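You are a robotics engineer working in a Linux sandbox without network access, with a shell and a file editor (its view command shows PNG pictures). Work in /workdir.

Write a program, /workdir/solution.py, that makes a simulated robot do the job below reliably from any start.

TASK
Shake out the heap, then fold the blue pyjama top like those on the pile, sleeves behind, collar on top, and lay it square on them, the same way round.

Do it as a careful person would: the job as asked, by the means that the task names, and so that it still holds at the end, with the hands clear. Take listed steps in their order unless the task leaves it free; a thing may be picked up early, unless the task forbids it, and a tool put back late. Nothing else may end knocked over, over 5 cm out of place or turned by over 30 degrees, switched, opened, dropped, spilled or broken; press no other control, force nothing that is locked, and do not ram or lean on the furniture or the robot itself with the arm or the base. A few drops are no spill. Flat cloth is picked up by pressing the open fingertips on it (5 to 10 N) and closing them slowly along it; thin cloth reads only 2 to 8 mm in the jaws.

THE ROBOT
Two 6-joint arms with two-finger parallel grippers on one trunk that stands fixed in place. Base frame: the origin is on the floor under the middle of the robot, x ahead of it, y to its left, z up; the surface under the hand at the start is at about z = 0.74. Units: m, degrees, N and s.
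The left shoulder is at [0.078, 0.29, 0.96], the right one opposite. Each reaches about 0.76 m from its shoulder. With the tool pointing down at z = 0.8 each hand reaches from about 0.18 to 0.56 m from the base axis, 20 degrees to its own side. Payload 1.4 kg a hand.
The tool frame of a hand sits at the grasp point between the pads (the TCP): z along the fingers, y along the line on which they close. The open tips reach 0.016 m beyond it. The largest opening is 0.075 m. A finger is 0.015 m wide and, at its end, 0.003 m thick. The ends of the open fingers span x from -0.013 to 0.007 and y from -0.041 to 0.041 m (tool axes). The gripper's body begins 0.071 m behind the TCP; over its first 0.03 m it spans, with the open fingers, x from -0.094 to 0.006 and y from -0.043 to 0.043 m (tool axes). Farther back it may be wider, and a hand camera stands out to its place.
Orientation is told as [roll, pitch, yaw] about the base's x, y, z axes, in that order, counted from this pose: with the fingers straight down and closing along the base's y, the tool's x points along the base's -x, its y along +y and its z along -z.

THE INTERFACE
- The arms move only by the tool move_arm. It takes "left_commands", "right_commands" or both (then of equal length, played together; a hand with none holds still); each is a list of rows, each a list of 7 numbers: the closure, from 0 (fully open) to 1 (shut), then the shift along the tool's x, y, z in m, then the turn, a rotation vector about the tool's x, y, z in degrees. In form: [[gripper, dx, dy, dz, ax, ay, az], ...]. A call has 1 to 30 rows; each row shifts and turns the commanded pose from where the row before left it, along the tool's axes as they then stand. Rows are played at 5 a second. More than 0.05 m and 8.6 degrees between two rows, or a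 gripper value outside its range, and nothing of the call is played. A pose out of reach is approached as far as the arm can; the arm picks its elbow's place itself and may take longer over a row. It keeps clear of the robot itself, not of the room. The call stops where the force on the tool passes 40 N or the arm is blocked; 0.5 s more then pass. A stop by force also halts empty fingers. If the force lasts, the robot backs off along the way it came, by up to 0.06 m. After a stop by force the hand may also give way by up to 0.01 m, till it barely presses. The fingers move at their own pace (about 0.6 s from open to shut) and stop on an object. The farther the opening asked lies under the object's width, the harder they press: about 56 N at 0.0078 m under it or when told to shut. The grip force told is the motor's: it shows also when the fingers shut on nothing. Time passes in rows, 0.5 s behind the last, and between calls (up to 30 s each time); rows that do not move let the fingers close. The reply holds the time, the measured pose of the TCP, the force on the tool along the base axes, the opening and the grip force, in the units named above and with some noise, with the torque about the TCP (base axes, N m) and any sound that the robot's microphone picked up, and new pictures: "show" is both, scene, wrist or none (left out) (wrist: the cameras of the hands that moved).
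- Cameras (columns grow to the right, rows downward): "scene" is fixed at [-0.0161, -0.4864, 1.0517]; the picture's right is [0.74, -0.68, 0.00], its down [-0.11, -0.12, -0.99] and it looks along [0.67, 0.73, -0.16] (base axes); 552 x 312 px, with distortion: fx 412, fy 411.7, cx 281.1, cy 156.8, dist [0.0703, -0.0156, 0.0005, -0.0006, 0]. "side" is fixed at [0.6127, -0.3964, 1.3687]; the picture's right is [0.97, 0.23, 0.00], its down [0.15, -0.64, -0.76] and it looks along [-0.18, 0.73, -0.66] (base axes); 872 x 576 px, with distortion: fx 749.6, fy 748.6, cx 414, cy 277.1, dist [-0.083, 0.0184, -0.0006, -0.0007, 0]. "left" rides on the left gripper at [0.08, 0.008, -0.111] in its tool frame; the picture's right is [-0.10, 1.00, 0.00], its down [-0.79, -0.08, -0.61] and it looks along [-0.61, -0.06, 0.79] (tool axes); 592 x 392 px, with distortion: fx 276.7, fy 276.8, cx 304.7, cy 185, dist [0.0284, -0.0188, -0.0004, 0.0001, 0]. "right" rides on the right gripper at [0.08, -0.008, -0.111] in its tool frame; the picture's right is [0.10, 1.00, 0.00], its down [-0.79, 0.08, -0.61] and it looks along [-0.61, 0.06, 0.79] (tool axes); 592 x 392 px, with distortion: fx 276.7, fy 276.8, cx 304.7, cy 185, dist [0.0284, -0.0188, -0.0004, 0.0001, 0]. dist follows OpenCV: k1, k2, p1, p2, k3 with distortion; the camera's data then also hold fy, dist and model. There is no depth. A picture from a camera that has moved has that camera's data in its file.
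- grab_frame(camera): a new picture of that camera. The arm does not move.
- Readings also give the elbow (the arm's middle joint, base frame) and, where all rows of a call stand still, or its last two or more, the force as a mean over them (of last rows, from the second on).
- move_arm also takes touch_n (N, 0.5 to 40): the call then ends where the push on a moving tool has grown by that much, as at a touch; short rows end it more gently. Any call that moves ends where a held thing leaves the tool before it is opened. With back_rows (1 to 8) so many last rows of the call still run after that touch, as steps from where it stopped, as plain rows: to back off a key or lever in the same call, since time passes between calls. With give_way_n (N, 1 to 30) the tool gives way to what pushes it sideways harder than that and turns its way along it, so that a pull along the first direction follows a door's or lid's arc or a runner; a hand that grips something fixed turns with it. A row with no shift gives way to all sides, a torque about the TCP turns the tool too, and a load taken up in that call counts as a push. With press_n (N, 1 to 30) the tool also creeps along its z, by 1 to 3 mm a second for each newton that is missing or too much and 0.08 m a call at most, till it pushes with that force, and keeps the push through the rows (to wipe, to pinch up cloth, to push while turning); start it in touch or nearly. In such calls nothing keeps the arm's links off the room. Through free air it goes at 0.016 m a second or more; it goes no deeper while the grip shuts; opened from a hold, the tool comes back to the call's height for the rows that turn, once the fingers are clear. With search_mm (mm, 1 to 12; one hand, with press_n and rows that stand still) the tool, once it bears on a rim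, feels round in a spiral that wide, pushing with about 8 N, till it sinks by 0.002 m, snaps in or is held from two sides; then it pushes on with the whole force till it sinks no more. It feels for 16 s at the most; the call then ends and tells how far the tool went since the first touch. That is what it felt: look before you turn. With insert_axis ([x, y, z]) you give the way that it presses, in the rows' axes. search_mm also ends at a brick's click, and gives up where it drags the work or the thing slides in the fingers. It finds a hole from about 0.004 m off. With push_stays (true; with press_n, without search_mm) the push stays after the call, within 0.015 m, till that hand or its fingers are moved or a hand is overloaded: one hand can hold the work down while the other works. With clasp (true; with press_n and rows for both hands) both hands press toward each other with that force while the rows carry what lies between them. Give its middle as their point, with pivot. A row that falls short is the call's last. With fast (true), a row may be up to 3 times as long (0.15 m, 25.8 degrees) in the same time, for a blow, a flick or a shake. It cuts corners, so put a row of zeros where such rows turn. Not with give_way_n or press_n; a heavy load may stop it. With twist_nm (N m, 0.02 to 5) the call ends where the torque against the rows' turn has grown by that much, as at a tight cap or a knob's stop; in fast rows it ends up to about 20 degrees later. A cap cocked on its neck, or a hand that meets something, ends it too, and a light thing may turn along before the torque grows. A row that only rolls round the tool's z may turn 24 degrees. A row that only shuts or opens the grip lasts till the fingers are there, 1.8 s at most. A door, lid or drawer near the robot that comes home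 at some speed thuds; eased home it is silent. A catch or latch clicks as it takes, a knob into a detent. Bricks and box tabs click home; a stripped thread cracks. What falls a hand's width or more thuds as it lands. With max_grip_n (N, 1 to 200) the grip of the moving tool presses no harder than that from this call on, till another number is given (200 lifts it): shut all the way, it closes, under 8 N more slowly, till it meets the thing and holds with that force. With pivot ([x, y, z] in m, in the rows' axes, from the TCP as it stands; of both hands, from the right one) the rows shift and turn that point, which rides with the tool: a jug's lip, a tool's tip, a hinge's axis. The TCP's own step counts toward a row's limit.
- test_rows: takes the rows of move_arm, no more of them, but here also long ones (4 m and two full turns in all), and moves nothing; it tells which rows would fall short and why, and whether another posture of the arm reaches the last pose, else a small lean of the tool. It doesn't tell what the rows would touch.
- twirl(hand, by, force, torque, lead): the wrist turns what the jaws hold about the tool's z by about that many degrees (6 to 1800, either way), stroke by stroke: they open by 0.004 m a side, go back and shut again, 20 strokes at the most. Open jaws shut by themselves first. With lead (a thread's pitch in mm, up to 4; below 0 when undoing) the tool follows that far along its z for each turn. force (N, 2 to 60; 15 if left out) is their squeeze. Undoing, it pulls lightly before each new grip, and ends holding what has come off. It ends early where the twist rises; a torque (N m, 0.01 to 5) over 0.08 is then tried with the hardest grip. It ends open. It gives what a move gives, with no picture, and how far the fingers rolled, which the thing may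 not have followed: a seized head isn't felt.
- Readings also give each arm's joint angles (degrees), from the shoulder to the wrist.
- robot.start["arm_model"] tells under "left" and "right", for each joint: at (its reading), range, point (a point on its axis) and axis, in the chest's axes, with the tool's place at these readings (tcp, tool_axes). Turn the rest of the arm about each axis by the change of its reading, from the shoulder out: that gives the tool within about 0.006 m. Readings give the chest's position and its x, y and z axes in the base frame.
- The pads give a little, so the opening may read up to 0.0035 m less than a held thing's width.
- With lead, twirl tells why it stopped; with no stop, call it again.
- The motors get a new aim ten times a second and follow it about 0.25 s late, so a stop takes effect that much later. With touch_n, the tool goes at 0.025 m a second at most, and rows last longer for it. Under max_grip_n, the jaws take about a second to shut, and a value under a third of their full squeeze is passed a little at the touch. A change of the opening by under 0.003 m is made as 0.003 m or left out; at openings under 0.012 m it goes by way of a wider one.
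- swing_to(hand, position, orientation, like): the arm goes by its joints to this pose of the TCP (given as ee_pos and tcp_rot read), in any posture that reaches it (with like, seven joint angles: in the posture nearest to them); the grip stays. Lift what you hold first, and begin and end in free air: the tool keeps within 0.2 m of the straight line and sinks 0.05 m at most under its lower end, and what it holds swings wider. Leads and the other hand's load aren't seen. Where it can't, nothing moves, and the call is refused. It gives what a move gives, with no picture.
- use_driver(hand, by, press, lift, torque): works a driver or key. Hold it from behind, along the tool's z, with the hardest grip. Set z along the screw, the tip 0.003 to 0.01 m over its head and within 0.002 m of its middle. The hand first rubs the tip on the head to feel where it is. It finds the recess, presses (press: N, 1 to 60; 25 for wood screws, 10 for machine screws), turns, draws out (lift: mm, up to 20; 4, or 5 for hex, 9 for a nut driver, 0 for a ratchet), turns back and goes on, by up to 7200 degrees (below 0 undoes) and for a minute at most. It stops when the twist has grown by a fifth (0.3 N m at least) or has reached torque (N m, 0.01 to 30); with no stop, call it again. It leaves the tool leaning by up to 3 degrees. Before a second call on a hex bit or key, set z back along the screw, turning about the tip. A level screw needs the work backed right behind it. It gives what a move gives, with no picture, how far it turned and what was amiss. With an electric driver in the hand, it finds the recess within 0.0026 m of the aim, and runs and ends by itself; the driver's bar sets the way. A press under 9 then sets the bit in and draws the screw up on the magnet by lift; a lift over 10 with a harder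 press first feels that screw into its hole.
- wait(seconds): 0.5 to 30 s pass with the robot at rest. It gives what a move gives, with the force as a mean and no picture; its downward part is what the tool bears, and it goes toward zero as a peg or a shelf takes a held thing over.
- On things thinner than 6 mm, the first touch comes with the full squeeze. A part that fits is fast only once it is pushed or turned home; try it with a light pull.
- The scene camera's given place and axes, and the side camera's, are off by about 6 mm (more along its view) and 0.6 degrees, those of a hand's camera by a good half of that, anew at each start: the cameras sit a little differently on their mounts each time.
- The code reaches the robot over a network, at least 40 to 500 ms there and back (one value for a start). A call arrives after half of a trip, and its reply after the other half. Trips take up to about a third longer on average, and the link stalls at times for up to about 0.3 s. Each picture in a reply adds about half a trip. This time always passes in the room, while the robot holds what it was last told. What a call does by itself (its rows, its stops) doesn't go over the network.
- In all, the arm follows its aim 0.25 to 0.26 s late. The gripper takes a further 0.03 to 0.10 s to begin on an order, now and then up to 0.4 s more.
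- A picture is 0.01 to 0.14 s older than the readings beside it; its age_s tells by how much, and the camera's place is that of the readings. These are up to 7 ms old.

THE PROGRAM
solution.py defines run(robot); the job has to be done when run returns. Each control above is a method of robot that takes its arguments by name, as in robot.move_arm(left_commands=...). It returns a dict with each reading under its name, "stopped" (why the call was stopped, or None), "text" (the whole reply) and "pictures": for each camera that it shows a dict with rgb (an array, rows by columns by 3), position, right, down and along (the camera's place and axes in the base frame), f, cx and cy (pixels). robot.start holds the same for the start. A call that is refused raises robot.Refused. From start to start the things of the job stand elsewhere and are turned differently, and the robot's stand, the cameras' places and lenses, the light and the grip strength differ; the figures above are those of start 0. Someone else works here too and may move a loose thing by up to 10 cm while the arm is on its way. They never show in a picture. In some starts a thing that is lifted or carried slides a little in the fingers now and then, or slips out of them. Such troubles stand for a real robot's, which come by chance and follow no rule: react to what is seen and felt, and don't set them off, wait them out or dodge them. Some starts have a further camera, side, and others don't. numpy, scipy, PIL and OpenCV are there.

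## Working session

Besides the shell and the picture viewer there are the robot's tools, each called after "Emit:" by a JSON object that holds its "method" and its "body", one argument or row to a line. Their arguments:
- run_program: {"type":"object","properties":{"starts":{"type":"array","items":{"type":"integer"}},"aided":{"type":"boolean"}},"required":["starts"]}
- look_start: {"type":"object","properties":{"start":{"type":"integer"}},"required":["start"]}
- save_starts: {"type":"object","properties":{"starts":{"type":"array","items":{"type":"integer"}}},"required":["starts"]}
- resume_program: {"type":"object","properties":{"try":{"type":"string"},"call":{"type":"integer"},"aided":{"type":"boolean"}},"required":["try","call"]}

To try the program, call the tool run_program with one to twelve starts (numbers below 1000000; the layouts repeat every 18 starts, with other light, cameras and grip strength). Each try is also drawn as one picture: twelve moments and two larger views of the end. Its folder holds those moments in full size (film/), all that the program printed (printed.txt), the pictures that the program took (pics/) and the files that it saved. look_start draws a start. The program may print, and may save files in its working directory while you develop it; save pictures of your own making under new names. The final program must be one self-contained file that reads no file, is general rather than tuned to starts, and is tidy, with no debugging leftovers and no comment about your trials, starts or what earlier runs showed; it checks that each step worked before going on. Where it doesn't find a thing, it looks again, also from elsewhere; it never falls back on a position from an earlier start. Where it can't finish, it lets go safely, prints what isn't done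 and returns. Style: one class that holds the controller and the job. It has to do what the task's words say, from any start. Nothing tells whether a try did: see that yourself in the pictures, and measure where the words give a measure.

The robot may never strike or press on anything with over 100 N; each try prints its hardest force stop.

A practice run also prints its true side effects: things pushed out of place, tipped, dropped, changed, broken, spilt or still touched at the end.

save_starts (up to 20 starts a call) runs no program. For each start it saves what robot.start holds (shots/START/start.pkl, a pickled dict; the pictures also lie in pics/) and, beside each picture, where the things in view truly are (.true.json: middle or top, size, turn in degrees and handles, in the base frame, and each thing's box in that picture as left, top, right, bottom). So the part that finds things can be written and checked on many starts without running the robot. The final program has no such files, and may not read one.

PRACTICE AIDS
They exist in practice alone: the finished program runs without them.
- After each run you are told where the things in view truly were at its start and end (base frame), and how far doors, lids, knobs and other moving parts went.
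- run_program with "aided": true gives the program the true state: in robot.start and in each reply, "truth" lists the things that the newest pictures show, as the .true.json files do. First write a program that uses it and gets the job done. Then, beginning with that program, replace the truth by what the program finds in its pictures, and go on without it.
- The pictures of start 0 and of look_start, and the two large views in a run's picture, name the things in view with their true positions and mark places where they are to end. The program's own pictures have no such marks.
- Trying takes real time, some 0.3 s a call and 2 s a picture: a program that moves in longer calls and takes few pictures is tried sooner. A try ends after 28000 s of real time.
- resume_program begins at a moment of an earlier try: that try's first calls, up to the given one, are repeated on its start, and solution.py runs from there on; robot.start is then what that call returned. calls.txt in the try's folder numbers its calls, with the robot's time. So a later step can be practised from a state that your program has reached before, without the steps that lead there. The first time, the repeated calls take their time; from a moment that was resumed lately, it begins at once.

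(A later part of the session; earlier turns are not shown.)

```bash
cd /workdir && cat src/z_debug.py && cat tools/dryall.sh && cat tools/skew.py tools/corn.py && diff old5/c_job.py src/c_job.py; diff old5/a_head.py src/a_head.py; ls old5; nproc
```

```text
# ================= DEV ONLY =================
import pickle, time, sys
np.set_printoptions(precision=3, suppress=True, linewidth=200)
def brief(t):
    return ' '.join(f"{k}={t[k]:.3f}" for k in t if k not in ('errors', 'edges') and t[k] not in (1.0, -1.0, 0.0))
class Dev(Folder):
    def __init__(s, robot):
        super().__init__(robot); s.log = []; s.n = 0; s.truth = robot.start.get('truth'); s.dry = type(robot).__name__ == 'Fake'
    def who(s):
        f = sys._getframe(2); out = []
        while f and len(out) < 4:
            if f.f_code.co_name not in ('move', 'follow', 'stay', 'look_from', 'run', 'do_job', 'main', '<module>') and f.f_code.co_filename == __file__: out.append(f.f_code.co_name)
            f = f.f_back
        return out
    def shot(s, tag, cams=('side',)):
        if s.dry: return
        for c in cams:
            try: r = s.robot.grab_frame(camera=c)
            except s.robot.Refused: continue
            if r.get('truth'): s.truth = r['truth']
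            if c in r['pictures']: cv2.imwrite(f'v_{s.n:03d}_{tag}_{c}.jpg', r['pictures'][c]['rgb'][:, :, ::-1])
    def thing(s, n):
        return next((t for t in s.truth or [] if n in t['name']), None)
    def tell(s, tag, cams=('side', 'scene')):
        s.n += 1; s.shot(tag, cams)
        if s.dry: return
        T = s.thing('blue')
        if T: print('  TELL', s.n, tag, T.get('own_corners'), 'neck', T.get('neck'), 'top', T.get('top_z'), 'corners', T.get('corners'))
        for c in ('green', 'red'):
            T = s.thing(c)
            if T: print('     ', c, T['centre'], T['yaw'] + 90)
    def move(s, ways, closure=None, step=0.044, rest=0, **o):
        tr = s.spaced(ways, step, 8.5); st = s.strain(tr, 1); who = s.who(); s.n += 1
        ok = super().move(ways, closure, step, rest, **o)
        out = f"#{s.n} {s.reading['time_s']:.0f}s {who[0][:8] if who else ''} n{len(st)}"
        if st.max() > 14: out += f" STRAIN {st.max():.0f}@{np.unravel_index(st.argmax(), st.shape)}".replace('np.int64', '')
        for h in ways:
            m = s.measured(h); out += f" |{h[0]} {m[:3]} {m[3:].round()} e{((m - s.aim[h])[:3] * 1000).round()} F{s.reading[h + '_wrist_force'][2]:.0f} w{s.opening(h) * 1000:.1f}"
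            if 'press_n' in o: out += f" T{axes_of(m)[:, 0] @ s.reading[h + '_wrist_torque']:.2f}"
        if not ok: out += f" STOP {s.reading.get('stopped')} {[(k, s.reading[k]) for k in s.reading if 'reach' in k]}"
        print(out)
        if who and (who[0] == 'carry' and 'fold_sides_onto_pile' in who or who[0] == 'shake_and_fold_across' or (who[0] == 'pinch' and s.holding)):
            s.shot(who[0][:5], ('side', 'scene'))
            T = s.thing('blue')
            if T and who[0] == 'carry': print('      hem', T.get('own_corners', [])[:2], 'slv', T.get('own_corners', [])[2:], 'neck', T.get('neck'))
        if who and who[0] == 'pinch' and 'fold_sides_onto_pile' in who and ('press_n' in o and closure is None or s.holding): s.shot('grip', ('left', 'right'))
        return ok
    def snap(s):
        if s.dry: return [{'hand': h} for h in HANDS]
        V = super().snap(); s.log.append(('views', s.n, V, s.errors))
        for v in V: cv2.imwrite(f"v_{s.n:03d}_look_{v['hand']}.jpg", v['rgb'][:, :, ::-1])
        return V
    def mismatch(s, views, colour, top, spots):
        if s.dry: return 0
        m = super().mismatch(views, colour, top, spots); print(f'   mismatch {colour} {m:.3f}'); return m
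    def slide_pile(s, goal):
        s.pushed = 1; print('  SLIDE', middle_of(s.pile), round(s.pile['heading']), '->', middle_of(goal), round(goal['heading'])); super().slide_pile(goal)
    def find_laid_top(s):
        t = super().find_laid_top(); s.tell('back' if getattr(s, 'laid', 0) else 'laid'); s.laid = 1; return t
    def lies_neatly(s, top):
        if s.dry: return True
        ok = super().lies_neatly(top); print('  NEAT', ok, (np.percentile(cloth_coordinates(s.pile, top['edges']), (1, 99), axis=1) - [[s.pile['crease'], -HALF_WIDTH], [LENGTH, HALF_WIDTH]]).ravel(), round(top['heading'] - s.pile['heading'], 1), s.height_error); return ok
    def find_pile(s, middle, heading, views=()):
        s.want = placed(folded(), middle, heading); return super().find_pile(middle, heading, views)
    def find_halved_top(s, expected):
        s.want = expected; return super().find_halved_top(expected)
    def locate(s, views, colour, top, spread, turn, calibrate=False):
        if s.dry: return s.robot.locate(s, colour, s.want if colour == 'green' or 0.744 < top['z'] < 0.77 else top, calibrate)
        t = super().locate(views, colour, top, spread, turn, calibrate); s.log.append(('locate', s.n, colour, dict(t), top))
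        print('  SEE', colour, brief(t), 'mid', middle_of(t), *([np.degrees(v[:6]).round(1) for v in t['errors'].values()] if calibrate and 'errors' in t else []))
        if s.truth is not None:
            s.shot('see'); T = s.thing(colour)
            if T: print('  TRUE', *(f'{k}={T[k]}' for k in ('centre', 'yaw', 'neck') if k in T), T.get('own_corners', '')[:2], 'neck seen', point_on(t, 0.434, 0))
        return t
def run(robot):
    b = Dev(robot); t = time.time(); out = sys.stdout
    if not b.dry: sys.stdout = open('log.txt', 'w', buffering=1)
    V = globals().get('VAR', {}).get(tuple(robot.start['left_ee_pos']), {}); print('VARIANT', V); globals().update({**DEFAULTS, **V})
    try: b.do_job()
    except (RuntimeError, robot.Refused) as problem: print('Not done:', problem); print('Not done:', problem, file=out); b.let_go()
    finally:
        sys.stdout = out
        b.shot('end', ('side', 'scene')); pickle.dump(b.log, open('log.pkl', 'wb')); print('real', round(time.time() - t))
DEFAULTS = {k: v for k, v in globals().items() if k.isupper()}
#!/bin/bash
cd /workdir; (OMP_NUM_THREADS=1 python3 tools/dry.py $(seq 1 9) > tmp/dry1.txt 2>&1 & OMP_NUM_THREADS=1 python3 tools/dry.py $(seq 10 18) > tmp/dry2.txt 2>&1; wait); cat tmp/dry1.txt tmp/dry2.txt > tmp/dry.txt
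python3 - <<'E'
import re
for blk in open('/workdir/tmp/dry.txt').read().split('=====')[1:]:
    L=[l for l in blk.split('\n') if '|l' in l and '|r' in l]; k=max(i for i,l in enumerate(L) if ' pinch n6' in l); A=lambda l:[list(map(float,m.split())) for m in re.findall(r'\] \[([^]]*)\] e',l)]
    print(blk.split()[0].ljust(3),'yaw %3.0f %3.0f'%tuple(a[0] for a in A(L[k])),' | '.join(' '.join('%3.0f/%3.0f'%tuple(a[1:]) for a in A(l)) for l in [L[k]]+L[k+3:k+9]),*re.findall(r'(\w+) n\d+ STRAIN (\S+ \S+)',blk),*re.findall(r'Not done.*|Error.*',blk),re.findall(r'WALLS.*\[(.*)\]',blk))
E
import sys,re,glob,numpy as np
sys.path.insert(0,'/workdir'); from solution import *
for run in [r for g in sys.argv[1].split(',') for r in sorted(glob.glob('/workdir/runs/'+g),key=lambda r:int(r.split('start')[1]))]:
    T=open(run+'/log.txt').read().split('\n'); idx=[i for i,l in enumerate(T) if l.startswith('      hem')]; out=''
    for i in idx[:2]:
        P=[np.array((m[0]+' '+m[1]).split(),float) for m in re.findall(r'\|[lr] \[([^]]*)\] \[([^]]*)\]',T[i-1])]
        Q=np.array([np.array(m.split(','),float) for m in re.findall(r'\[([-0-9., ]+)\]',T[i])])
        if len(Q)<5 or len(P)<2: continue
        e=normalised((P[1]-P[0])[:2]); tip,neck=Q[2],Q[4]
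        out+=' | dz(r-l) %3.0f  tip-neck %4.0f dz %3.0f  neck below r %3.0f tip below l %3.0f'%(1000*(P[1]-P[0])[2],1000*(tip-neck)[:2]@e,1000*(neck-tip)[2],1000*(P[1][2]-neck[2]),1000*(P[0][2]-tip[2]))
    n=[l for l in T if 'NEAT' in l]
    print(run.split('/')[-1].ljust(14),out,n[0].split('{')[0][6:] if n else '')
import sys,re,glob,numpy as np
sys.path.insert(0,'/workdir'); from solution import *
A=[]
for run in [r for g in sys.argv[1].split(',') for r in sorted(glob.glob('/workdir/runs/'+g),key=lambda r:int(r.split('start')[1]))]:
    T=open(run+'/log.txt').read().split('\n'); idx=[i for i,l in enumerate(T) if l.startswith('  TELL') and 'green' in T[i+1]]
    if not idx: continue
    i=idx[-1]; Q=np.array([np.array(m.split(','),float) for m in re.findall(r'\[([-0-9., ]+)\]',T[i])]); top=float(re.search(r'top ([0-9.]+)',T[i])[1])
    g=np.array(re.findall(r'\[([-0-9., ]+)\]',T[i+1])[0].split(','),float); h=float(T[i+1].split()[-1])
    L=np.c_[(Q[:,:2]-g[:2])@unit(h),(Q[:,:2]-g[:2])@unit(h+90)]*1000; C=L[5:]; C=C[np.lexsort((-np.sign(C[:,1]),-np.sign(C[:,0])))]
    row=np.r_[C.ravel(),L[4],L[0],L[1],L[2],L[3],(top-0.782)*1000]; A.append(row)
    print(run.split('/')[-1].ljust(14),'FL %4.0f %4.0f FR %4.0f %4.0f NL %4.0f %4.0f NR %4.0f %4.0f | neck %4.0f %3.0f | hem %4.0f %3.0f %4.0f %3.0f | slv %3.0f %3.0f %3.0f %3.0f | top %2.0f'%tuple(row))
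for n,f in (('mean',np.mean),('std',np.std)): print(n.ljust(14),'FL %4.0f %4.0f FR %4.0f %4.0f NL %4.0f %4.0f NR %4.0f %4.0f | neck %4.0f %3.0f | hem %4.0f %3.0f %4.0f %3.0f | slv %3.0f %3.0f %3.0f %3.0f | top %2.0f'%tuple(f(A,0)))
266c266
<         ahead = cloth_coordinates(top, middle)[0] - (LENGTH + top['crease']) / 2
---
>         ahead = cloth_coordinates(top, middle)[0] - (LENGTH + top['crease']) / 2 + AHEAD
268a269,272
>         def hanging(poses, share=1.0):
>             return {'left': poses['left'] + share * np.array([0, 0, -SKEW / 2, TWIST, 0, 0]),
>                     'right': poses['right'] + share * np.array([0, 0, SKEW / 2, 0, 6, 0])}
> 
270,272c274,276
<             high = max(height - 0.08, 0) / 0.24
<             return self.spanned(span, from_middle(self.pile, ahead, aside), PILE_TOP + height, heading + 180,
<                                 tilts + [0, 6 * high], (-50, 35 * high), -180)
---
>             free = max(height - 0.17, 0) / (HANGING[1] - 0.17)
>             place = from_middle(self.pile, ahead - free * height * SKEW / span, aside)
>             return hanging(self.spanned(span, place, PILE_TOP + height, heading + 180 + SLANT, tilts, (-50, 100 * height), -180), free)
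274,275c278,279
<         self.carry(self.spanned(span, middle - [0.05, 0], 0.98, direction, tilts, (-10, 10), -180),
<                    self.spanned(span, np.array([0.42, middle[1] - 0.04]), 1.11, direction + 15, tilts, (-20, 30), -180),
---
>         self.carry(hanging(self.spanned(span, middle - [0.05, 0], 0.98, direction, tilts, (-10, 10), -180), 0.5),
>                    hanging(self.spanned(span, np.array([0.42, middle[1] - 0.04]), 1.118, direction + 15, tilts, (-20, 30), -180)),
60c60
< ON_LEFT_FOLD = {'left': (0.24, HALF_WIDTH, 35), 'right': (0.392, HALF_WIDTH, 0)}
---
> ON_LEFT_FOLD = {'left': (0.239, 0.101, 35), 'right': (0.392, 0.093, 0)}
63,65c63,65
< HANGING, TO_THE_RIGHT, TURNING = (0.123, 0.328), [(0.103, 0.322), (-0.047, 0.215)], (-0.096, 0.178)
< COMING_BACK, SETTING_DOWN = (0.023, 0.05), [(0.043, 0.032), (0.069, 0.024)]
< SHAKE, FIRM, SPAN, FAN = 0.065, (0.45, 0.26, 0.09), 0.0, -10
---
> HANGING, TO_THE_RIGHT, TURNING = (0.11, 0.336), [(0.09, 0.33), (-0.056, 0.229)], (-0.103, 0.194)
> COMING_BACK, SETTING_DOWN = (0.031, 0.05), [(0.051, 0.032), (0.077, 0.024)]
> SHAKE, FIRM, SPAN, FAN, TWIST, SKEW, AHEAD, SLANT = 0.065, (0.45, 0.26, 0.09), 0.0, -15, -20, 0.01, 0.002, -2
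a_head.py
b_ctrl.py
c_job.py
z_debug.py
2
```

```bash
cd /workdir && cat tools/dry.py; cat tools/top.py; ls runs | tail -20
```

```text
import sys,pickle,json,glob,importlib.util,os,numpy as np
from scipy.spatial.transform import Rotation as Rot
sp=importlib.util.spec_from_file_location('sol','/workdir/solution.py'); S=importlib.util.module_from_spec(sp); sp.loader.exec_module(S)
R0=np.diag([-1.,1,-1])
class Fake:
    class Refused(Exception): pass
    def __init__(s,n):
        s.start=pickle.load(open(f'/workdir/shots/{n}/start.pkl','rb')); th={}
        for f in glob.glob(f'/workdir/shots/{n if n else 18}/pics/*.true.json'):
            for t in json.load(open(f))['things']: th[t['name']]=t
        s.th=th; s.r=dict(s.start); s.dry=True
        s.p={h:(np.array(s.r[h+'_ee_pos']),Rot.from_euler('xyz',s.r[h+'_tcp_rot'],degrees=True).as_matrix()@R0) for h in S.HANDS}
        T=th['blue pyjama top']; s.walls=(T['centre'][0]+0.232,T['centre'][1]+0.46,T['centre'][1]-0.69); s.worst=[1,1,1]
    def locate(s,b,colour,top,cal):
        q=dict(seen=1,agrees=1,sticks_out=0)
        if cal:
            T=s.th['blue pyjama top']; oc=np.array(T['own_corners'])[:,:2]; o=(oc[0]+oc[1])/2
            return S.outline(x=o[0],y=o[1],heading=S.heading_of(T['neck'][:2]-o),errors={h:np.zeros(12) for h in S.HANDS},**q)
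        if colour=='green' and not getattr(b,'pushed',0):
            G=s.th['folded green pyjama top']; a=G['yaw']+90; x,y=G['centre'][:2]-0.3415*S.unit(a); return {**top,'x':x,'y':y,'heading':a,**q}
        return {**top,**q}
    def move_arm(s,**k):
        s.r=dict(s.r); s.r['pictures']={}
        for h in S.HANDS:
            rows=k.get(h+'_commands') or []; p,R=s.p[h]; assert len(rows)<=30
            for r in rows:
                m=3 if k.get('fast') else 1
                assert np.linalg.norm(r[1:4])<=0.05*m and np.linalg.norm(r[4:])<=8.6*m,r
                p=p+R@r[1:4]; R=R@Rot.from_rotvec(r[4:],degrees=True).as_matrix(); s.r[h+'_grip_width']=max(0.075*(1-r[0]),0.004)
                B=S.posture(h,S.pose_of(p+S.TIP*R[:,2],R),np.zeros(6))[1]; ok=B[:,0]>s.walls[0]-0.55
                c=[(s.walls[0]-B[:,0]-S.RADII).min(),(s.walls[1]-B[:,1]-S.RADII)[ok].min(),(B[:,1]-s.walls[2]-S.RADII)[ok].min()]; s.worst=np.minimum(s.worst,c)
            s.p[h]=(p,R); s.r[h+'_ee_pos']=p.tolist(); s.r[h+'_tcp_rot']=Rot.from_matrix(R@R0).as_euler('xyz',degrees=True).tolist()
        s.r['time_s']+=0.9+0.2*max(len(k.get(h+'_commands') or []) for h in S.HANDS); return s.r
    def wait(s,seconds): return s.r
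os.chdir('/workdir/tmp')
for n in sys.argv[1:]:
    print('=====',n); f=Fake(int(n)); S.run(f); print('WALLS far/left/right',f.worst,'time %.0f'%f.r['time_s'])
# top.py 'runs-glob' [which: laid|last] : rectified views of the result, with the true green rectangle
import sys,re,glob,pickle,cv2,numpy as np
sys.path.insert(0,'/workdir'); import solution as S
from solution import *
which=sys.argv[2] if len(sys.argv)>2 else 'laid'; ims=[]; N=400; c=0.00085
for run in [r for g in sys.argv[1].split(',') for r in sorted(glob.glob('/workdir/runs/'+g),key=lambda r:int(r.split('start')[1]))]:
    L=pickle.load(open(run+'/log.pkl','rb')); txt=open(run+'/log.txt').read().split('\n')
    idx=[i for i,e in enumerate(L) if e[0]=='locate' and e[2]=='blue' and e[3]['z']>0.77]
    if not idx: print(run,'none'); continue
    i=idx[0] if which=='laid' else idx[-1]; e=[x for x in L[:i] if x[0]=='views'][-1]; v=[v for v in e[2] if v['hand']=='right'][0]
    P=[x for x in L[:idx[0]] if x[0]=='locate' and x[2]=='green'][-1][3]
    if which!='laid': P=L[i][3]
    m,h=middle_of(P),P['heading']
    a,l=np.meshgrid((N/2-np.arange(N))*c,(N/2-np.arange(N))*c,indexing='ij'); g=m+a[...,None]*unit(h)+l[...,None]*unit(h+90)
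    pl,fr=Folder.camera_of(v,e[3]['right']); loc=(np.dstack([g,np.full((N,N),0.792)])-pl)@fr
    px=cv2.projectPoints(loc.reshape(-1,3),np.zeros(3),np.zeros(3),*v['lens'])[0].reshape(N,N,2).astype(np.float32)
    im=cv2.remap(v['rgb'][:,:,::-1].copy(),px,None,cv2.INTER_CUBIC)
    cv2.rectangle(im,(int(N/2-.0945/c),int(N/2-.1145/c)),(int(N/2+.0945/c),int(N/2+.1145/c)),(0,0,255),1)
    cv2.putText(im,run.split('/')[-1],(4,16),0,0.5,(0,255,255),1); ims.append(im)
ims+=[0*ims[0]]*(-len(ims)%4); cv2.imwrite('/workdir/tmp/a.png',np.vstack([np.hstack(ims[i:i+4]) for i in range(0,len(ims),4)]))
022_start14
022_start15
022_start17
022_start2
022_start24
022_start4
022_start8
022_start9
023_start26
023_start27
023_start29
023_start30
023_start31
023_start32
023_start33
023_start35
023_start36
023_start38
023_start40
023_start42
```

```bash
cd /workdir && python3 tools/skew.py '020_*,022_*,023_*' | cut -c1-230; python3 tools/corn.py '020_*'; python3 tools/corn.py '022_*'; python3 tools/corn.py '023_*'; grep -h VARIANT runs/022_*/log.txt; ls runs | grep 022
```

```text
020_start7      | dz(r-l)  -2  tip-neck  -84 dz 252  neck below r  68 tip below l 322 | dz(r-l)   0  tip-neck  -73 dz 256  neck below r  62 tip below l 318  True [-0.012 -0.01  -0.014  0.001] -3.1 
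020_start9      | dz(r-l)  -5  tip-neck -113 dz 237  neck below r  71 tip below l 313 | dz(r-l)  -9  tip-neck -120 dz 233  neck below r  69 tip below l 311  True [-0.009 -0.005 -0.001  0.008] 1.8 
020_start11     | dz(r-l)  -4  tip-neck  -51 dz 257  neck below r  53 tip below l 314 | dz(r-l) -10  tip-neck  -83 dz 250  neck below r  59 tip below l 319  True [-0.004 -0.001  0.009  0.008] 3.4 
020_start13     | dz(r-l)  -7  tip-neck -109 dz 237  neck below r  63 tip below l 307 | dz(r-l)  -6  tip-neck -105 dz 240  neck below r  61 tip below l 307  True [-0.003 -0.012 -0.     0.006] -0.1 
020_start14     | dz(r-l) -11  tip-neck -119 dz 238  neck below r  65 tip below l 314 | dz(r-l) -15  tip-neck -127 dz 231  neck below r  64 tip below l 310  True [-0.002 -0.008  0.002  0.015] 3.4 
020_start16     | dz(r-l)  -1  tip-neck  -92 dz 249  neck below r  68 tip below l 318 | dz(r-l)  -7  tip-neck  -86 dz 251  neck below r  59 tip below l 317  True [-0.    -0.009  0.004  0.001] -0.7 
020_start17     | dz(r-l)   2  tip-neck  -99 dz 244  neck below r  75 tip below l 317 | dz(r-l)  -5  tip-neck -108 dz 240  neck below r  74 tip below l 319  True [-0.021 -0.007 -0.021 -0.007] -1.0 
020_start19     | dz(r-l)  -2  tip-neck  -96 dz 247  neck below r  73 tip below l 322 | dz(r-l)  -8  tip-neck  -94 dz 249  neck below r  62 tip below l 319  True [-0.007  0.002  0.012  0.005] 0.3 
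020_start21     | dz(r-l)   0  tip-neck -107 dz 241  neck below r  79 tip below l 320 | dz(r-l)  -5  tip-neck -105 dz 240  neck below r  74 tip below l 319  True [-0.01  -0.001 -0.005  0.006] -2.0 
020_start23     | dz(r-l)   2  tip-neck  -97 dz 247  neck below r  69 tip below l 314 | dz(r-l)  -6  tip-neck -100 dz 246  neck below r  62 tip below l 314  True [-0.003 -0.007  0.004  0.006] -1.5 
020_start24     | dz(r-l)  -3  tip-neck -116 dz 238  neck below r  68 tip below l 309 | dz(r-l)  -7  tip-neck -115 dz 239  neck below r  63 tip below l 309  True [-0.007 -0.015 -0.014  0.002] -1.5 
020_start1002   | dz(r-l)   2  tip-neck  -90 dz 249  neck below r  74 tip below l 321 | dz(r-l) -10  tip-neck  -99 dz 244  neck below r  68 tip below l 322  True [-0.015 -0.009 -0.004 -0.001] 0.4 
022_start2      | dz(r-l) -10  tip-neck -105 dz 239  neck below r  64 tip below l 313 | dz(r-l)   6  tip-neck  -91 dz 245  neck below r  56 tip below l 295  True [ 0.003 -0.003  0.006  0.024] 7.1 
022_start4      | dz(r-l)  -5  tip-neck -107 dz 242  neck below r  76 tip below l 323 | dz(r-l)  -8  tip-neck -117 dz 235  neck below r  74 tip below l 317  True [-0.004 -0.012  0.001  0.016] 3.6 
022_start8      | dz(r-l) -12  tip-neck -107 dz 243  neck below r  70 tip below l 325 | dz(r-l)  -2  tip-neck  -81 dz 254  neck below r  60 tip below l 316  True [-0.008 -0.011 -0.019  0.002] -2.7 
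022_start9      | dz(r-l)   0  tip-neck  -82 dz 251  neck below r  64 tip below l 315 | dz(r-l)  -4  tip-neck  -81 dz 252  neck below r  59 tip below l 315  True [-0.003 -0.006  0.013  0.003] 4.4 
022_start10     | dz(r-l)  -5  tip-neck  -99 dz 246  neck below r  74 tip below l 325 | dz(r-l)  -6  tip-neck -101 dz 246  neck below r  66 tip below l 318  True [-0.009 -0.01  -0.005  0.006] 0.6 
022_start11     | dz(r-l)  -9  tip-neck  -99 dz 244  neck below r  73 tip below l 326 | dz(r-l)   6  tip-neck  -97 dz 246  neck below r  69 tip below l 309  True [-0.017 -0.001 -0.012  0.007] 0.4 
022_start13     | dz(r-l)  -6  tip-neck  -88 dz 250  neck below r  63 tip below l 319 | dz(r-l)  -7  tip-neck  -88 dz 250  neck below r  60 tip below l 317  True [-0.005 -0.003  0.007  0.004] 0.5 
022_start14     | dz(r-l) -12  tip-neck  -91 dz 249  neck below r  65 tip below l 326 | dz(r-l) -19  tip-neck -108 dz 242  neck below r  63 tip below l 324  True [ 0.    -0.006  0.013  0.015] 6.4 
022_start15     | dz(r-l)  -7  tip-neck -105 dz 242  neck below r  65 tip below l 314 | dz(r-l)  -8  tip-neck -113 dz 237  neck below r  65 tip below l 310  True [-0.004 -0.011  0.001  0.011] 1.7 
022_start17     | dz(r-l)  -1  tip-neck  -94 dz 246  neck below r  73 tip below l 320 | dz(r-l)  -5  tip-neck -108 dz 239  neck below r  68 tip below l 312  False [-0.028 -0.026 -0.035 -0.014] 1.4 
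022_start24     | dz(r-l)   0  tip-neck  -92 dz 249  neck below r  73 tip below l 322 | dz(r-l)  15  tip-neck  -69 dz 256  neck below r  69 tip below l 310  True [-0.011 -0.006 -0.014 -0.002] -2.9 
022_start1002   | dz(r-l)  -1  tip-neck  -78 dz 251  neck below r  73 tip below l 325 | dz(r-l)  -7  tip-neck  -85 dz 251  neck below r  69 tip below l 327  True [-0.005  0.002  0.006 -0.005] -0.0 
023_start26     | dz(r-l)   0  tip-neck  -83 dz 250  neck below r  74 tip below l 324 | dz(r-l)  -3  tip-neck  -70 dz 255  neck below r  62 tip below l 320  True [-0.001 -0.017  0.009  0.011] -0.2 
023_start27     | dz(r-l)   7  tip-neck  -66 dz 259  neck below r  70 tip below l 322 | dz(r-l)   3  tip-neck  -79 dz 253  neck below r  70 tip below l 320  True [-0.008 -0.018  0.013  0.008] 2.3 
023_start29     | dz(r-l)   1  tip-neck  -63 dz 258  neck below r  67 tip below l 324 | dz(r-l)  -4  tip-neck  -95 dz 247  neck below r  68 tip below l 319  True [-0.008 -0.02  -0.001  0.017] 1.5 
023_start30     | dz(r-l)  -3  tip-neck  -83 dz 252  neck below r  81 tip below l 336 | dz(r-l)  -5  tip-neck  -76 dz 254  neck below r  69 tip below l 328  True [-0.002 -0.02   0.018  0.016] 3.8 
023_start31     | dz(r-l)   7  tip-neck  -70 dz 254  neck below r  71 tip below l 318 | dz(r-l)   1  tip-neck  -74 dz 254  neck below r  65 tip below l 318  True [-0.01  -0.014  0.007  0.013] -2.5 
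023_start32     | dz(r-l)   3  tip-neck  -71 dz 254  neck below r  71 tip below l 322 | dz(r-l)  -4  tip-neck  -98 dz 246  neck below r  67 tip below l 317  True [ 0.006 -0.012  0.016  0.018] 3.8 
023_start33     | dz(r-l)  10  tip-neck  -71 dz 256  neck below r  68 tip below l 314 | dz(r-l)   5  tip-neck  -93 dz 247  neck below r  67 tip below l 309  True [-0.013 -0.02  -0.005  0.014] 3.9 
023_start35     | dz(r-l)  12  tip-neck  -81 dz 253  neck below r  77 tip below l 318 | dz(r-l)   9  tip-neck  -90 dz 249  neck below r  70 tip below l 310  True [-0.013 -0.012 -0.017  0.011] 0.2 
023_start36     | dz(r-l)   3  tip-neck  -75 dz 256  neck below r  65 tip below l 318 | dz(r-l)   0  tip-neck  -60 dz 260  neck below r  50 tip below l 310  True [ 0.004 -0.016  0.001  0.02 ] 2.4 
023_start38     | dz(r-l)   2  tip-neck  -72 dz 256  neck below r  72 tip below l 326 | dz(r-l)   3  tip-neck  -83 dz 252  neck below r  67 tip below l 316  True [-0.006 -0.01   0.011  0.024] 4.9 
023_start40     | dz(r-l)   3  tip-neck  -88 dz 251  neck below r  78 tip below l 326 | dz(r-l)   2  tip-neck -116 dz 237  neck below r  79 tip below l 314  True [-0.002 -0.025 -0.003  0.023] 1.5 
023_start42     | dz(r-l)   9  tip-neck  -68 dz 257  neck below r  66 tip below l 314 | dz(r-l)   4  tip-neck  -74 dz 254  neck below r  66 tip below l 316  False [-0.008 -0.026 -0.004  0.015] -3.3 
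020_start7     FL   79   85 FR   84  -93 NL -107   89 NR -132  -78 | neck   78  -5 | hem   86  37   84 -18 | slv  10  57 -25 -35 | top 36
020_start9     FL   82   90 FR   97  -84 NL -114   78 NR -104  -88 | neck   95  -1 | hem   87  35   77  -7 | slv -13  41  22 -38 | top 50
020_start11    FL   87   95 FR  112  -75 NL -117   74 NR  -81  -94 | neck   86  19 | hem   95  49  106  -7 | slv  14  56  -7 -43 | top 43
020_start13    FL   88   97 FR   98  -88 NL -104   92 NR  -72  -98 | neck   99   8 | hem   96  41   97 -23 | slv  10  39  21 -40 | top 46
020_start14    FL   89   88 FR  101  -90 NL -106   74 NR  -99  -88 | neck   94   5 | hem   98  29   85 -24 | slv  -1  36  33  -8 | top 50
020_start16    FL   91   88 FR  108  -95 NL -104   80 NR -102  -78 | neck  101 -10 | hem   90  20   96 -27 | slv  34  57   7 -39 | top 40
020_start17    FL   73   87 FR   76  -95 NL -121   74 NR -124  -58 | neck   84  -5 | hem   83  32   81   5 | slv   3  53   6 -48 | top 39
020_start19    FL   85   88 FR  104  -86 NL -114   76 NR -109  -78 | neck  102  -5 | hem   77  21   96 -18 | slv  25  68  21 -27 | top 34
020_start21    FL   77   92 FR   84  -94 NL -109   82 NR -110  -70 | neck   93  -8 | hem   86  23   62   1 | slv   3  62  25 -18 | top 44
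020_start23    FL   91   88 FR   92  -88 NL -101   90 NR -119  -59 | neck   99  -5 | hem   91  23   92 -24 | slv  19  54  15 -23 | top 41
020_start24    FL   95   84 FR   95  -92 NL -106   78 NR -113  -90 | neck   91  -5 | hem   98  24   75 -27 | slv  -2  39  29 -39 | top 39
020_start1002  FL   73   87 FR   86  -89 NL -122   78 NR -122  -71 | neck   91 -10 | hem   76  33   74  -3 | slv  19  59  11 -36 | top 42
mean           FL   84   89 FR   95  -89 NL -110   80 NR -107  -79 | neck   93  -2 | hem   89  31   85 -14 | slv  10  52  13 -33 | top 42
std            FL    7    4 FR   10    6 NL    7    6 NR   17   12 | neck    7   8 | hem    7   9   12  11 | slv  13  10  16  11 | top  5
022_start2     FL   92  103 FR  104  -82 NL -102   78 NR  -93  -84 | neck  105  17 | hem  101  58   80 -10 | slv   7  31  53 -13 | top 53
022_start4     FL   88   92 FR   95  -81 NL -114   83 NR -103  -96 | neck   98  -1 | hem   89  43   62   8 | slv -10  48  29 -23 | top 49
022_start8     FL   74   96 FR   80 -100 NL -113   81 NR -121  -67 | neck   85  -2 | hem   84  47   64  -5 | slv  16  53   9 -37 | top 48
022_start9     FL   82   87 FR  115  -85 NL -112   70 NR  -90  -94 | neck  106  11 | hem   83  30   93  -1 | slv  32  54  28 -47 | top 40
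022_start10    FL   84   94 FR   89  -92 NL -115   73 NR -116  -96 | neck   92  -5 | hem   96  43   67  -6 | slv  -4  45  26 -34 | top 40
022_start11    FL   87   95 FR   81  -86 NL -112   87 NR -132  -82 | neck   86  -6 | hem   90  53   58   9 | slv -20  64   7  -8 | top 34
022_start13    FL   84   90 FR  102  -88 NL -105   87 NR -107  -72 | neck  100   6 | hem   90  27   97 -21 | slv  35  56  12 -44 | top 34
022_start14    FL   86   94 FR  105  -89 NL -113   64 NR  -62  -97 | neck  100  10 | hem  101  37   88 -30 | slv  17  41  45 -43 | top 46
022_start15    FL   80   98 FR   97  -80 NL -109   92 NR -114  -89 | neck   94   9 | hem   88  34   82 -20 | slv  -9  38  18 -10 | top 38
022_start17    FL   73   83 FR   81  -88 NL -118   76 NR -102 -104 | neck   85  -1 | hem   73  22   56  10 | slv -25  46   6 -48 | top 51
022_start24    FL   80   83 FR   87  -94 NL -111   79 NR -130  -69 | neck   89 -13 | hem   82  31   70   2 | slv   7  66  -0 -37 | top 35
022_start1002  FL   80   83 FR  103  -83 NL -106   73 NR -113  -73 | neck   94 -10 | hem   87  22  109 -13 | slv  29  79  22 -52 | top 40
mean           FL   82   91 FR   95  -87 NL -111   79 NR -107  -85 | neck   95   1 | hem   89  37   77  -6 | slv   6  52  21 -33 | top 42
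std            FL    5    6 FR   11    6 NL    4    8 NR   18   12 | neck    7   9 | hem    8  11   16  12 | slv  19  13  16  15 | top  6
023_start26    FL   85  103 FR  118  -95 NL -101   92 NR  -97  -84 | neck  102  10 | hem   91  62  119 -51 | slv  42  28  20 -20 | top 36
023_start27    FL   86   92 FR  112  -89 NL -116   86 NR -101 -103 | neck  103   6 | hem   81  30  103 -36 | slv  19  30  12 -32 | top 31
023_start29    FL   84   98 FR  112  -81 NL -120   98 NR  -93 -110 | neck   91  10 | hem   83  46   82 -33 | slv   4  35   2 -24 | top 37
023_start30    FL   85   86 FR  120  -92 NL -106   84 NR  -90  -82 | neck  104  -6 | hem   48  74  119 -40 | slv  45  44  15   2 | top 41
023_start31    FL   83   90 FR  102  -94 NL -115   88 NR -107  -90 | neck   98   3 | hem   85  45   92 -41 | slv  23  27   7 -23 | top 34
023_start32    FL   97  102 FR  115  -85 NL -101   93 NR  -96  -89 | neck  104  11 | hem   98  59  104 -31 | slv  15  33  24 -21 | top 38
023_start33    FL   68  101 FR   89  -87 NL -115   93 NR -115  -99 | neck   91   8 | hem   74  38   69 -26 | slv -13  27   5 -22 | top 46
023_start35    FL   82   95 FR   73 -100 NL -105   93 NR -121  -93 | neck   88   0 | hem   85  41   58 -28 | slv -17  32   5  18 | top 53
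023_start36    FL   90   96 FR   98 -100 NL -108   84 NR  -89  -74 | neck   99  18 | hem  100  60   90 -35 | slv  30  20  39  -4 | top 43
023_start38    FL   90  112 FR  107  -86 NL  -99  100 NR  -79  -99 | neck  105  10 | hem   90  73   94 -21 | slv   5  41  19 -10 | top 39
023_start40    FL   83   99 FR  100  -80 NL -106   99 NR -109 -115 | neck   93   4 | hem   80  39   76 -24 | slv -31  23  20 -13 | top 34
023_start42    FL   86   84 FR   86 -113 NL -105   98 NR -116  -60 | neck   98   5 | hem   89  41   78 -31 | slv  31  15  19 -20 | top 45
mean           FL   85   96 FR  103  -92 NL -108   92 NR -101  -91 | neck   98   7 | hem   84  51   90 -33 | slv  13  30  16 -14 | top 40
std            FL    6    7 FR   14    9 NL    6    6 NR   12   15 | neck    6   6 | hem   13  14   18   8 | slv  23   8  10  13 | top  6
VARIANT {}
VARIANT {'ON_LEFT_FOLD': {'left': (0.231, 0.089, 35), 'right': (0.392, 0.089, 0)}}
VARIANT {'SKEW': 0.018}
VARIANT {'ON_LEFT_FOLD': {'left': (0.231, 0.089, 35), 'right': (0.392, 0.089, 0)}}
VARIANT {}
VARIANT {}
VARIANT {'ON_LEFT_FOLD': {'left': (0.231, 0.089, 35), 'right': (0.392, 0.089, 0)}}
VARIANT {'SKEW': 0.018}
VARIANT {'SKEW': 0.018}
VARIANT {}
VARIANT {'SKEW': 0.018}
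VARIANT {'ON_LEFT_FOLD': {'left': (0.231, 0.089, 35), 'right': (0.392, 0.089, 0)}}
022_start10
022_start1002
022_start11
022_start13
022_start14
022_start15
022_start17
022_start2
022_start24
022_start4
022_start8
022_start9
```

```bash
cd /workdir && cut -c1-260 runs/023_start36/log.txt | head -70
```

```text
VARIANT {}
  SEE blue x=0.284 y=0.105 z=0.743 heading=1.706 scale=1.000 seen=0.980 agrees=0.973 mid [0.509 0.111] [ 0.2 -0.  -0.1  0.2 -0.2  0.2] [ 0.  -0.4 -0.2 -2.3  1.5 -0.7]
  TRUE centre=[0.513, 0.102, 0.742] neck=[0.716, 0.1, 0.742] [[0.283, 0.27, 0.742], [0.28, -0.063, 0.742]] neck seen [0.718 0.118]
#1 7s look_ove n8 |l [ 0.361 -0.029  0.962] [-33.   6. -16.] e[ 1. -1.  2.] F-3 w0.0 |r [ 0.421 -0.29   1.   ] [-1.  7.  1.] e[-3. -1.  0.] F-2 w0.0
#2 10s look_ove n8 |l [0.316 0.281 0.99 ] [-1. -2. -5.] e[ 2. -0. -0.] F0 w0.0 |r [ 0.316 -0.059  0.99 ] [0. 1. 4.] e[ 2. -0.  0.] F-3 w0.0
#3 15s find_ope n22 |l [0.51  0.283 0.92 ] [87.  6.  0.] e[1. 2. 0.] F-2 w0.0 |r [ 0.505 -0.061  0.921] [ 88.   5. -12.] e[-4. -2.  1.] F-2 w0.0
  SEE blue x=0.288 y=0.111 z=0.743 heading=0.927 scale=1.001 agrees=0.977 mid [0.513 0.115] [ 1.4  0.4 -0.5  0.2 -0.2  2.1] [ 1.   0.3 -0.3 -2.8  2.1  1. ]
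  TRUE centre=[0.513, 0.102, 0.742] neck=[0.716, 0.1, 0.742] [[0.283, 0.27, 0.742], [0.28, -0.063, 0.742]] neck seen [0.722 0.118]
  SEE green x=0.123 y=-0.450 z=0.777 heading=9.513 scale=0.989 crease=0.233 left=0.089 right=0.089 agrees=0.991 mid [ 0.456 -0.394]
#4 39s take n5 |l [0.504 0.251 0.806] [91. 13.  1.] e[-2. -4.  3.] F2 w59.6 |r [ 0.512 -0.025  0.803] [91. 28. -0.] e[2. 0. 0.] F1 w60.3
   mismatch blue 0.002
#5 41s pinch n3 |l [0.504 0.25  0.763] [91. 13.  1.] e[-2. -5.  3.] F0 w59.6 |r [ 0.515 -0.024  0.76 ] [91. 28. -0.] e[ 4.  1. -0.] F2 w60.3
#6 42s pinch n1 |l [0.505 0.252 0.749] [91. 14.  0.] e[-0.  1. -1.] F2 w59.6 |r [ 0.507 -0.032  0.745] [91. 28.  1.] e[-4. -1. -5.] F-0 w60.3
#7 44s pinch n6 |l [0.505 0.255 0.742] [91. 14.  0.] e[0. 0. 3.] F12 w59.6 T0.17 |r [ 0.508 -0.027  0.742] [91. 28.  0.] e[0. 0. 3.] F9 w60.3 T0.01
#8 47s pinch n5 |l [0.508 0.254 0.743] [91. 14. -1.] e[0. 0. 3.] F10 w3.7 T-0.07 |r [ 0.511 -0.02   0.743] [91. 30. -0.] e[0. 0. 3.] F9 w4.1 T-0.06
#9 48s pinch n2 |l [0.504 0.256 0.773] [91. 14. -0.] e[-1.  1. -5.] F-2 w3.7 |r [ 0.509 -0.026  0.772] [91. 29. -0.] e[ 1.  0. -6.] F-1 w4.1
#10 51s carry n12 |l [0.464 0.254 1.056] [ 91.  13. -18.] e[-1. -3. -4.] F2 w3.7 |r [ 0.469 -0.03   1.058] [ 91.  31. -15.] e[ 1. -2. -2.] F-2 w4.1
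#11 54s shake_an n8 |l [0.46  0.254 1.055] [ 90.  13. -17.] e[-5. -2. -5.] F-3 w3.7 |r [ 0.468 -0.03   1.052] [ 92.  31. -15.] e[-0. -2. -8.] F-1 w4.1
#12 59s carry n15 |l [ 0.582 -0.074  0.978] [ 17.  19. -46.] e[-4.  3. -7.] F-2 w3.7 |r [ 0.309 -0.141  0.98 ] [ 15.  29. -10.] e[ 1. -5. -5.] F-0 w4.1
#13 63s carry n15 |l [0.553 0.068 0.822] [ 15.  12. -34.] e[-2. -1. -1.] F-1 w3.7 |r [0.273 0.008 0.824] [ 14.  26. -15.] e[-3. -2.  1.] F-1 w4.1
#14 66s carry n14 STRAIN 130@((12), (18)) |l [0.542 0.132 0.77 ] [ 13.  13. -29.] e[0. 0. 0.] F1 w3.7 |r [0.26  0.075 0.762] [ 12.  13. -10.] e[0. 0. 0.] F-1 w3.7 STOP None [('right hand out of reach, approached as far as the arm can', "row 11 (row 11: the arm
#15 68s carry n13 STRAIN 125@((11), (18)) |l [0.539 0.143 0.757] [ 12.  19. -27.] e[0. 0. 0.] F-1 w3.7 |r [0.261 0.081 0.76 ] [19. 12. -6.] e[0. 0. 0.] F-1 w3.7 STOP None [('right hand out of reach, approached as far as the arm can', "row 10 (row 10: the arm w
#16 72s carry n21 STRAIN 133@((18), (18)) |l [0.542 0.143 0.759] [  8.  24. -36.] e[0. 0. 0.] F-3 w3.7 |r [0.261 0.086 0.76 ] [  2.  11. -14.] e[0. 0. 0.] F-1 w3.7 STOP None [('right hand out of reach, approached as far as the arm can', "row 17 (row 17: the ar
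#17 74s release n1 STRAIN 69@((0), (18)) |l [0.543 0.144 0.759] [  8.  24. -35.] e[ 1.  0. -0.] F-1 w41.4 |r [0.261 0.086 0.76 ] [  2.  12. -14.] e[0. 0. 0.] F-1 w41.8
#18 76s release n8 STRAIN 36@((0), (18)) |l [0.542 0.173 0.869] [  7.  24. -33.] e[ 7.  1. -0.] F-1 w41.4 |r [0.256 0.118 0.869] [ 1.  1. -2.] e[ 1.  3. -1.] F-0 w41.8
#19 81s find_hal n19 |l [0.396 0.127 0.999] [-76.   4.   4.] e[-0. -6. -1.] F2 w0.0 |r [ 0.296 -0.24   1.002] [-21.   4.   2.] e[-4. -0.  2.] F-2 w0.0
  SEE blue x=0.342 y=0.353 z=0.745 heading=-76.775 scale=0.999 crease=0.222 crease_slant=0.001 hem=0.429 hem_slant=0.030 left=0.255 left_slant=-0.018 right=0.240 right_slant=-0.135 seen=0.627 agrees=0.880 mid [0.419 0.026]
  TRUE centre=[0.417, 0.034, 0.744] neck=[0.443, -0.076, 0.745] [[0.594, -0.039, 0.742], [0.295, -0.055, 0.745]] neck seen [ 0.441 -0.069]
#20 85s look_ove n10 |l [ 0.358 -0.129  0.955] [-36.  18. -20.] e[-2.  1. -5.] F-2 w0.0 |r [ 0.364 -0.406  1.006] [ 8.  5. -5.] e[-8.  2.  6.] F-1 w0.0
  SEE green x=0.117 y=-0.447 z=0.777 heading=8.296 scale=1.000 crease=0.233 left=0.089 right=0.089 seen=0.961 agrees=0.962 mid [ 0.455 -0.397]
  TRUE centre=[0.441, -0.406, 0.771] yaw=-83.0  neck seen [ 0.547 -0.384]
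  SLIDE [ 0.455 -0.397] 8 -> [ 0.44  -0.268] -9
#21 88s slide_pi n5 |r [ 0.463 -0.516  0.879] [ 7.  4. -7.] e[-7.  2.  9.] F-1 w0.0
#22 90s slide_pi n6 |r [ 0.465 -0.519  0.775] [ 8.  2. -7.] e[-5. -1. 10.] F1 w0.0
#23 94s slide_pi n17 |r [ 0.425 -0.369  0.748] [ 8. 27. -7.] e[ 1. -3. -5.] F-1 w0.0
#24 96s slide_pi n6 |r [ 0.433 -0.394  0.878] [ 7. 30. -7.] e[ 5. -2. -2.] F-2 w0.0
#25 98s look_ove n8 |l [0.357 0.002 0.954] [-34.   4. -22.] e[ 1. -3. -6.] F2 w0.0 |r [ 0.357 -0.257  0.994] [-8.  6.  0.] e[ 1. -1. -6.] F-1 w0.0
  SEE green x=0.115 y=-0.224 z=0.777 heading=-7.979 scale=0.990 crease=0.233 left=0.089 right=0.089 seen=0.951 agrees=0.974 mid [ 0.45 -0.27]
  TRUE centre=[0.441, -0.282, 0.771] yaw=-99.0  neck seen [ 0.541 -0.283]
#26 103s find_hal n13 |l [0.392 0.133 1.   ] [-75.   6.   3.] e[-0. -6. -0.] F1 w0.0 |r [ 0.303 -0.234  0.993] [-20.   4.   2.] e[ 3.  0. -7.] F2 w0.0
  SEE blue x=0.350 y=0.361 z=0.745 heading=-78.541 scale=1.000 crease=0.227 crease_slant=-0.031 hem=0.432 hem_slant=0.014 left=0.259 left_slant=-0.015 right=0.240 right_slant=-0.135 seen=0.539 agrees=0.835 mid [0.417 0.03 ]
  TRUE centre=[0.417, 0.034, 0.744] neck=[0.443, -0.076, 0.745] [[0.594, -0.039, 0.742], [0.295, -0.055, 0.745]] neck seen [ 0.436 -0.064]
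#27 106s find_hal n4 |l [0.451 0.153 1.002] [-92.   3.   8.] e[-2. -5.  2.] F-4 w0.0 |r [ 0.302 -0.23   0.994] [-20.   4.   2.] e[ 2. -0. -6.] F2 w0.0
  SEE blue x=0.340 y=0.356 z=0.745 heading=-75.481 scale=1.000 crease=0.223 crease_slant=0.018 hem=0.428 hem_slant=0.058 left=0.193 left_slant=0.205 right=0.240 right_slant=-0.135 seen=0.657 agrees=0.912 mid [0.424 0.03 ]
  TRUE centre=[0.417, 0.034, 0.744] neck=[0.443, -0.076, 0.745] [[0.594, -0.039, 0.742], [0.295, -0.055, 0.745]] neck seen [ 0.449 -0.064]
#28 111s take n13 |l [0.498 0.152 0.808] [-76.  33.   1.] e[1. 2. 3.] F1 w60.3 |r [ 0.534 -0.005  0.803] [-78. -37.   1.] e[ 6. -5. -2.] F1 w59.9
   mismatch blue 0.009
#29 113s pinch n3 |l [0.499 0.152 0.765] [-76.  33.   1.] e[2. 3. 3.] F2 w59.9 |r [ 0.535 -0.004  0.76 ] [-78. -37.   1.] e[ 7. -4. -2.] F2 w59.9
#30 114s pinch n1 |l [0.496 0.158 0.752] [-75.  35.  -0.] e[ 0.  1. -0.] F2 w60.3 |r [ 0.53  -0.007  0.752] [-79. -38.  -0.] e[ 0.  1. -0.] F2 w59.9
#31 116s pinch n6 |l [0.496 0.151 0.745] [-75.  36.  -1.] e[0. 0. 3.] F8 w60.3 T0.24 |r [0.527 0.003 0.747] [-78. -40.  -0.] e[0. 0. 3.] F5 w59.9 T0.19
#32 119s pinch n5 |l [0.497 0.143 0.745] [-75.  37.  -1.] e[0. 0. 3.] F9 w3.3 T0.12 |r [0.526 0.012 0.745] [-78. -41.  -0.] e[0. 0. 3.] F11 w4.8 T-0.20
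#33 120s pinch n2 |l [0.498 0.153 0.774] [-75.  37.  -0.] e[ 1.  3. -6.] F-2 w3.3 |r [0.529 0.002 0.765] [-79. -41.  -1.] e[  2.  -2. -15.] F-2 w4.8
#34 124s carry n16 |l [0.388 0.109 1.107] [-81.  29.  11.] e[ 2.  5. -6.] F-1 w3.3 |r [ 0.46  -0.039  1.11 ] [-67. -35.  29.] e[  6.  -8. -13.] F-3 w4.4
      hem [[0.478, -0.084, 1.073], [0.474, -0.063, 0.872]] slv [[0.408, -0.032, 0.789], [0.477, -0.002, 1.01]] neck [0.456, -0.092, 1.045]
#35 131s carry n24 |l [ 0.353 -0.131  1.11 ] [-31.  27. -46.] e[ 5. 11. -3.] F1 w3.0 |r [ 0.496 -0.174  1.11 ] [-21.   1.  54.] e[  0.  -6. -13.] F-3 w4.4
      hem [[0.536, -0.197, 1.094], [0.518, -0.191, 0.884]] slv [[0.454, -0.215, 0.8], [0.486, -0.162, 1.009]] neck [0.513, -0.228, 1.06]
#36 137s carry n18 |l [ 0.336 -0.309  1.011] [-18.  23. -55.] e[-5. -0.  2.] F-2 w3.0 |r [ 0.487 -0.332  1.013] [-18.  10.  27.] e[-3.  4.  0.] F-2 w4.4
      hem [[0.523, -0.351, 1.001], [0.519, -0.315, 0.801]] slv [[0.473, -0.265, 0.783], [0.47, -0.33, 0.906]] neck [0.511, -0.378, 0.975]
#37 140s carry n8 |l [ 0.342 -0.357  0.976] [-13.  30. -55.] e[ 3. -1.  1.] F1 w3.0 |r [ 0.486 -0.384  0.976] [-12.  11.   7.] e[-1. -1. -1.] F-1 w4.4
      hem [[0.521, -0.394, 0.962], [0.523, -0.33, 0.783]] slv [[0.474, -0.266, 0.784], [0.469, -0.38, 0.864]] neck [0.514, -0.41, 0.94]
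#38 144s carry n14 |l [ 0.362 -0.227  0.829] [ -9.  21. -36.] e[ 3. -3. -3.] F-1 w3.0 |r [ 0.507 -0.256  0.831] [-14. -10.  26.] e[-1. -6. -1.] F0 w4.4
      hem [[0.543, -0.275, 0.804], [0.525, -0.331, 0.783]] slv [[0.474, -0.266, 0.783], [0.473, -0.328, 0.797]] neck [0.536, -0.315, 0.798]
#39 147s carry n10 |l [ 0.366 -0.182  0.806] [ -9.  21. -47.] e[ 1. -4.  0.] F-1 w3.0 |r [ 0.513 -0.205  0.807] [-15. -12.  29.] e[-1. -1.  1.] F1 w4.4
      hem [[0.548, -0.237, 0.784], [0.525, -0.33, 0.783]] slv [[0.474, -0.266, 0.783], [0.479, -0.29, 0.795]] neck [0.54, -0.274, 0.787]
#40 149s release n1 |l [ 0.366 -0.181  0.805] [ -9.  20. -47.] e[ 0. -3. -1.] F-2 w41.1 |r [ 0.514 -0.203  0.807] [-15. -12.  30.] e[1. 1. 1.] F1 w41.4
#41 151s release n7 |l [ 0.374 -0.153  0.918] [-10.  22. -48.] e[ 4. -4.  2.] F-2 w41.1 |r [ 0.524 -0.172  0.914] [-15.  -5.  31.] e[ 6.  3. -2.] F1 w41.4
#42 154s look_ove n9 |l [ 0.36  -0.001  0.964] [-34.   4. -31.] e[-0. -2.  4.] F-1 w0.0 |r [ 0.371 -0.255  0.999] [-10.   2.  13.] e[ 5.  4. -1.] F2 w0.0
  SEE blue x=0.113 y=-0.240 z=0.794 heading=-5.539 crease=0.237 left=0.101 right=0.102 seen=0.716 agrees=0.851 mid [ 0.455 -0.273]
  TRUE centre=[0.436, -0.278, 0.795] neck=[0.54, -0.277, 0.785] [[0.549, -0.238, 0.783], [0.525, -0.33, 0.783]] neck seen [ 0.545 -0.282]
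  TELL 43 laid [[0.549, -0.238, 0.783], [0.525, -0.33, 0.783], [0.474, -0.266, 0.783], [0.479, -0.291, 0.794]] neck [0.54, -0.277, 0.785] top 0.825 corners [[0.522, -0.395, 0.791], [0.545, -0.203, 0.793], [0.347, -0.181, 0.806], [0.342, -0.341, 0.789]]
```

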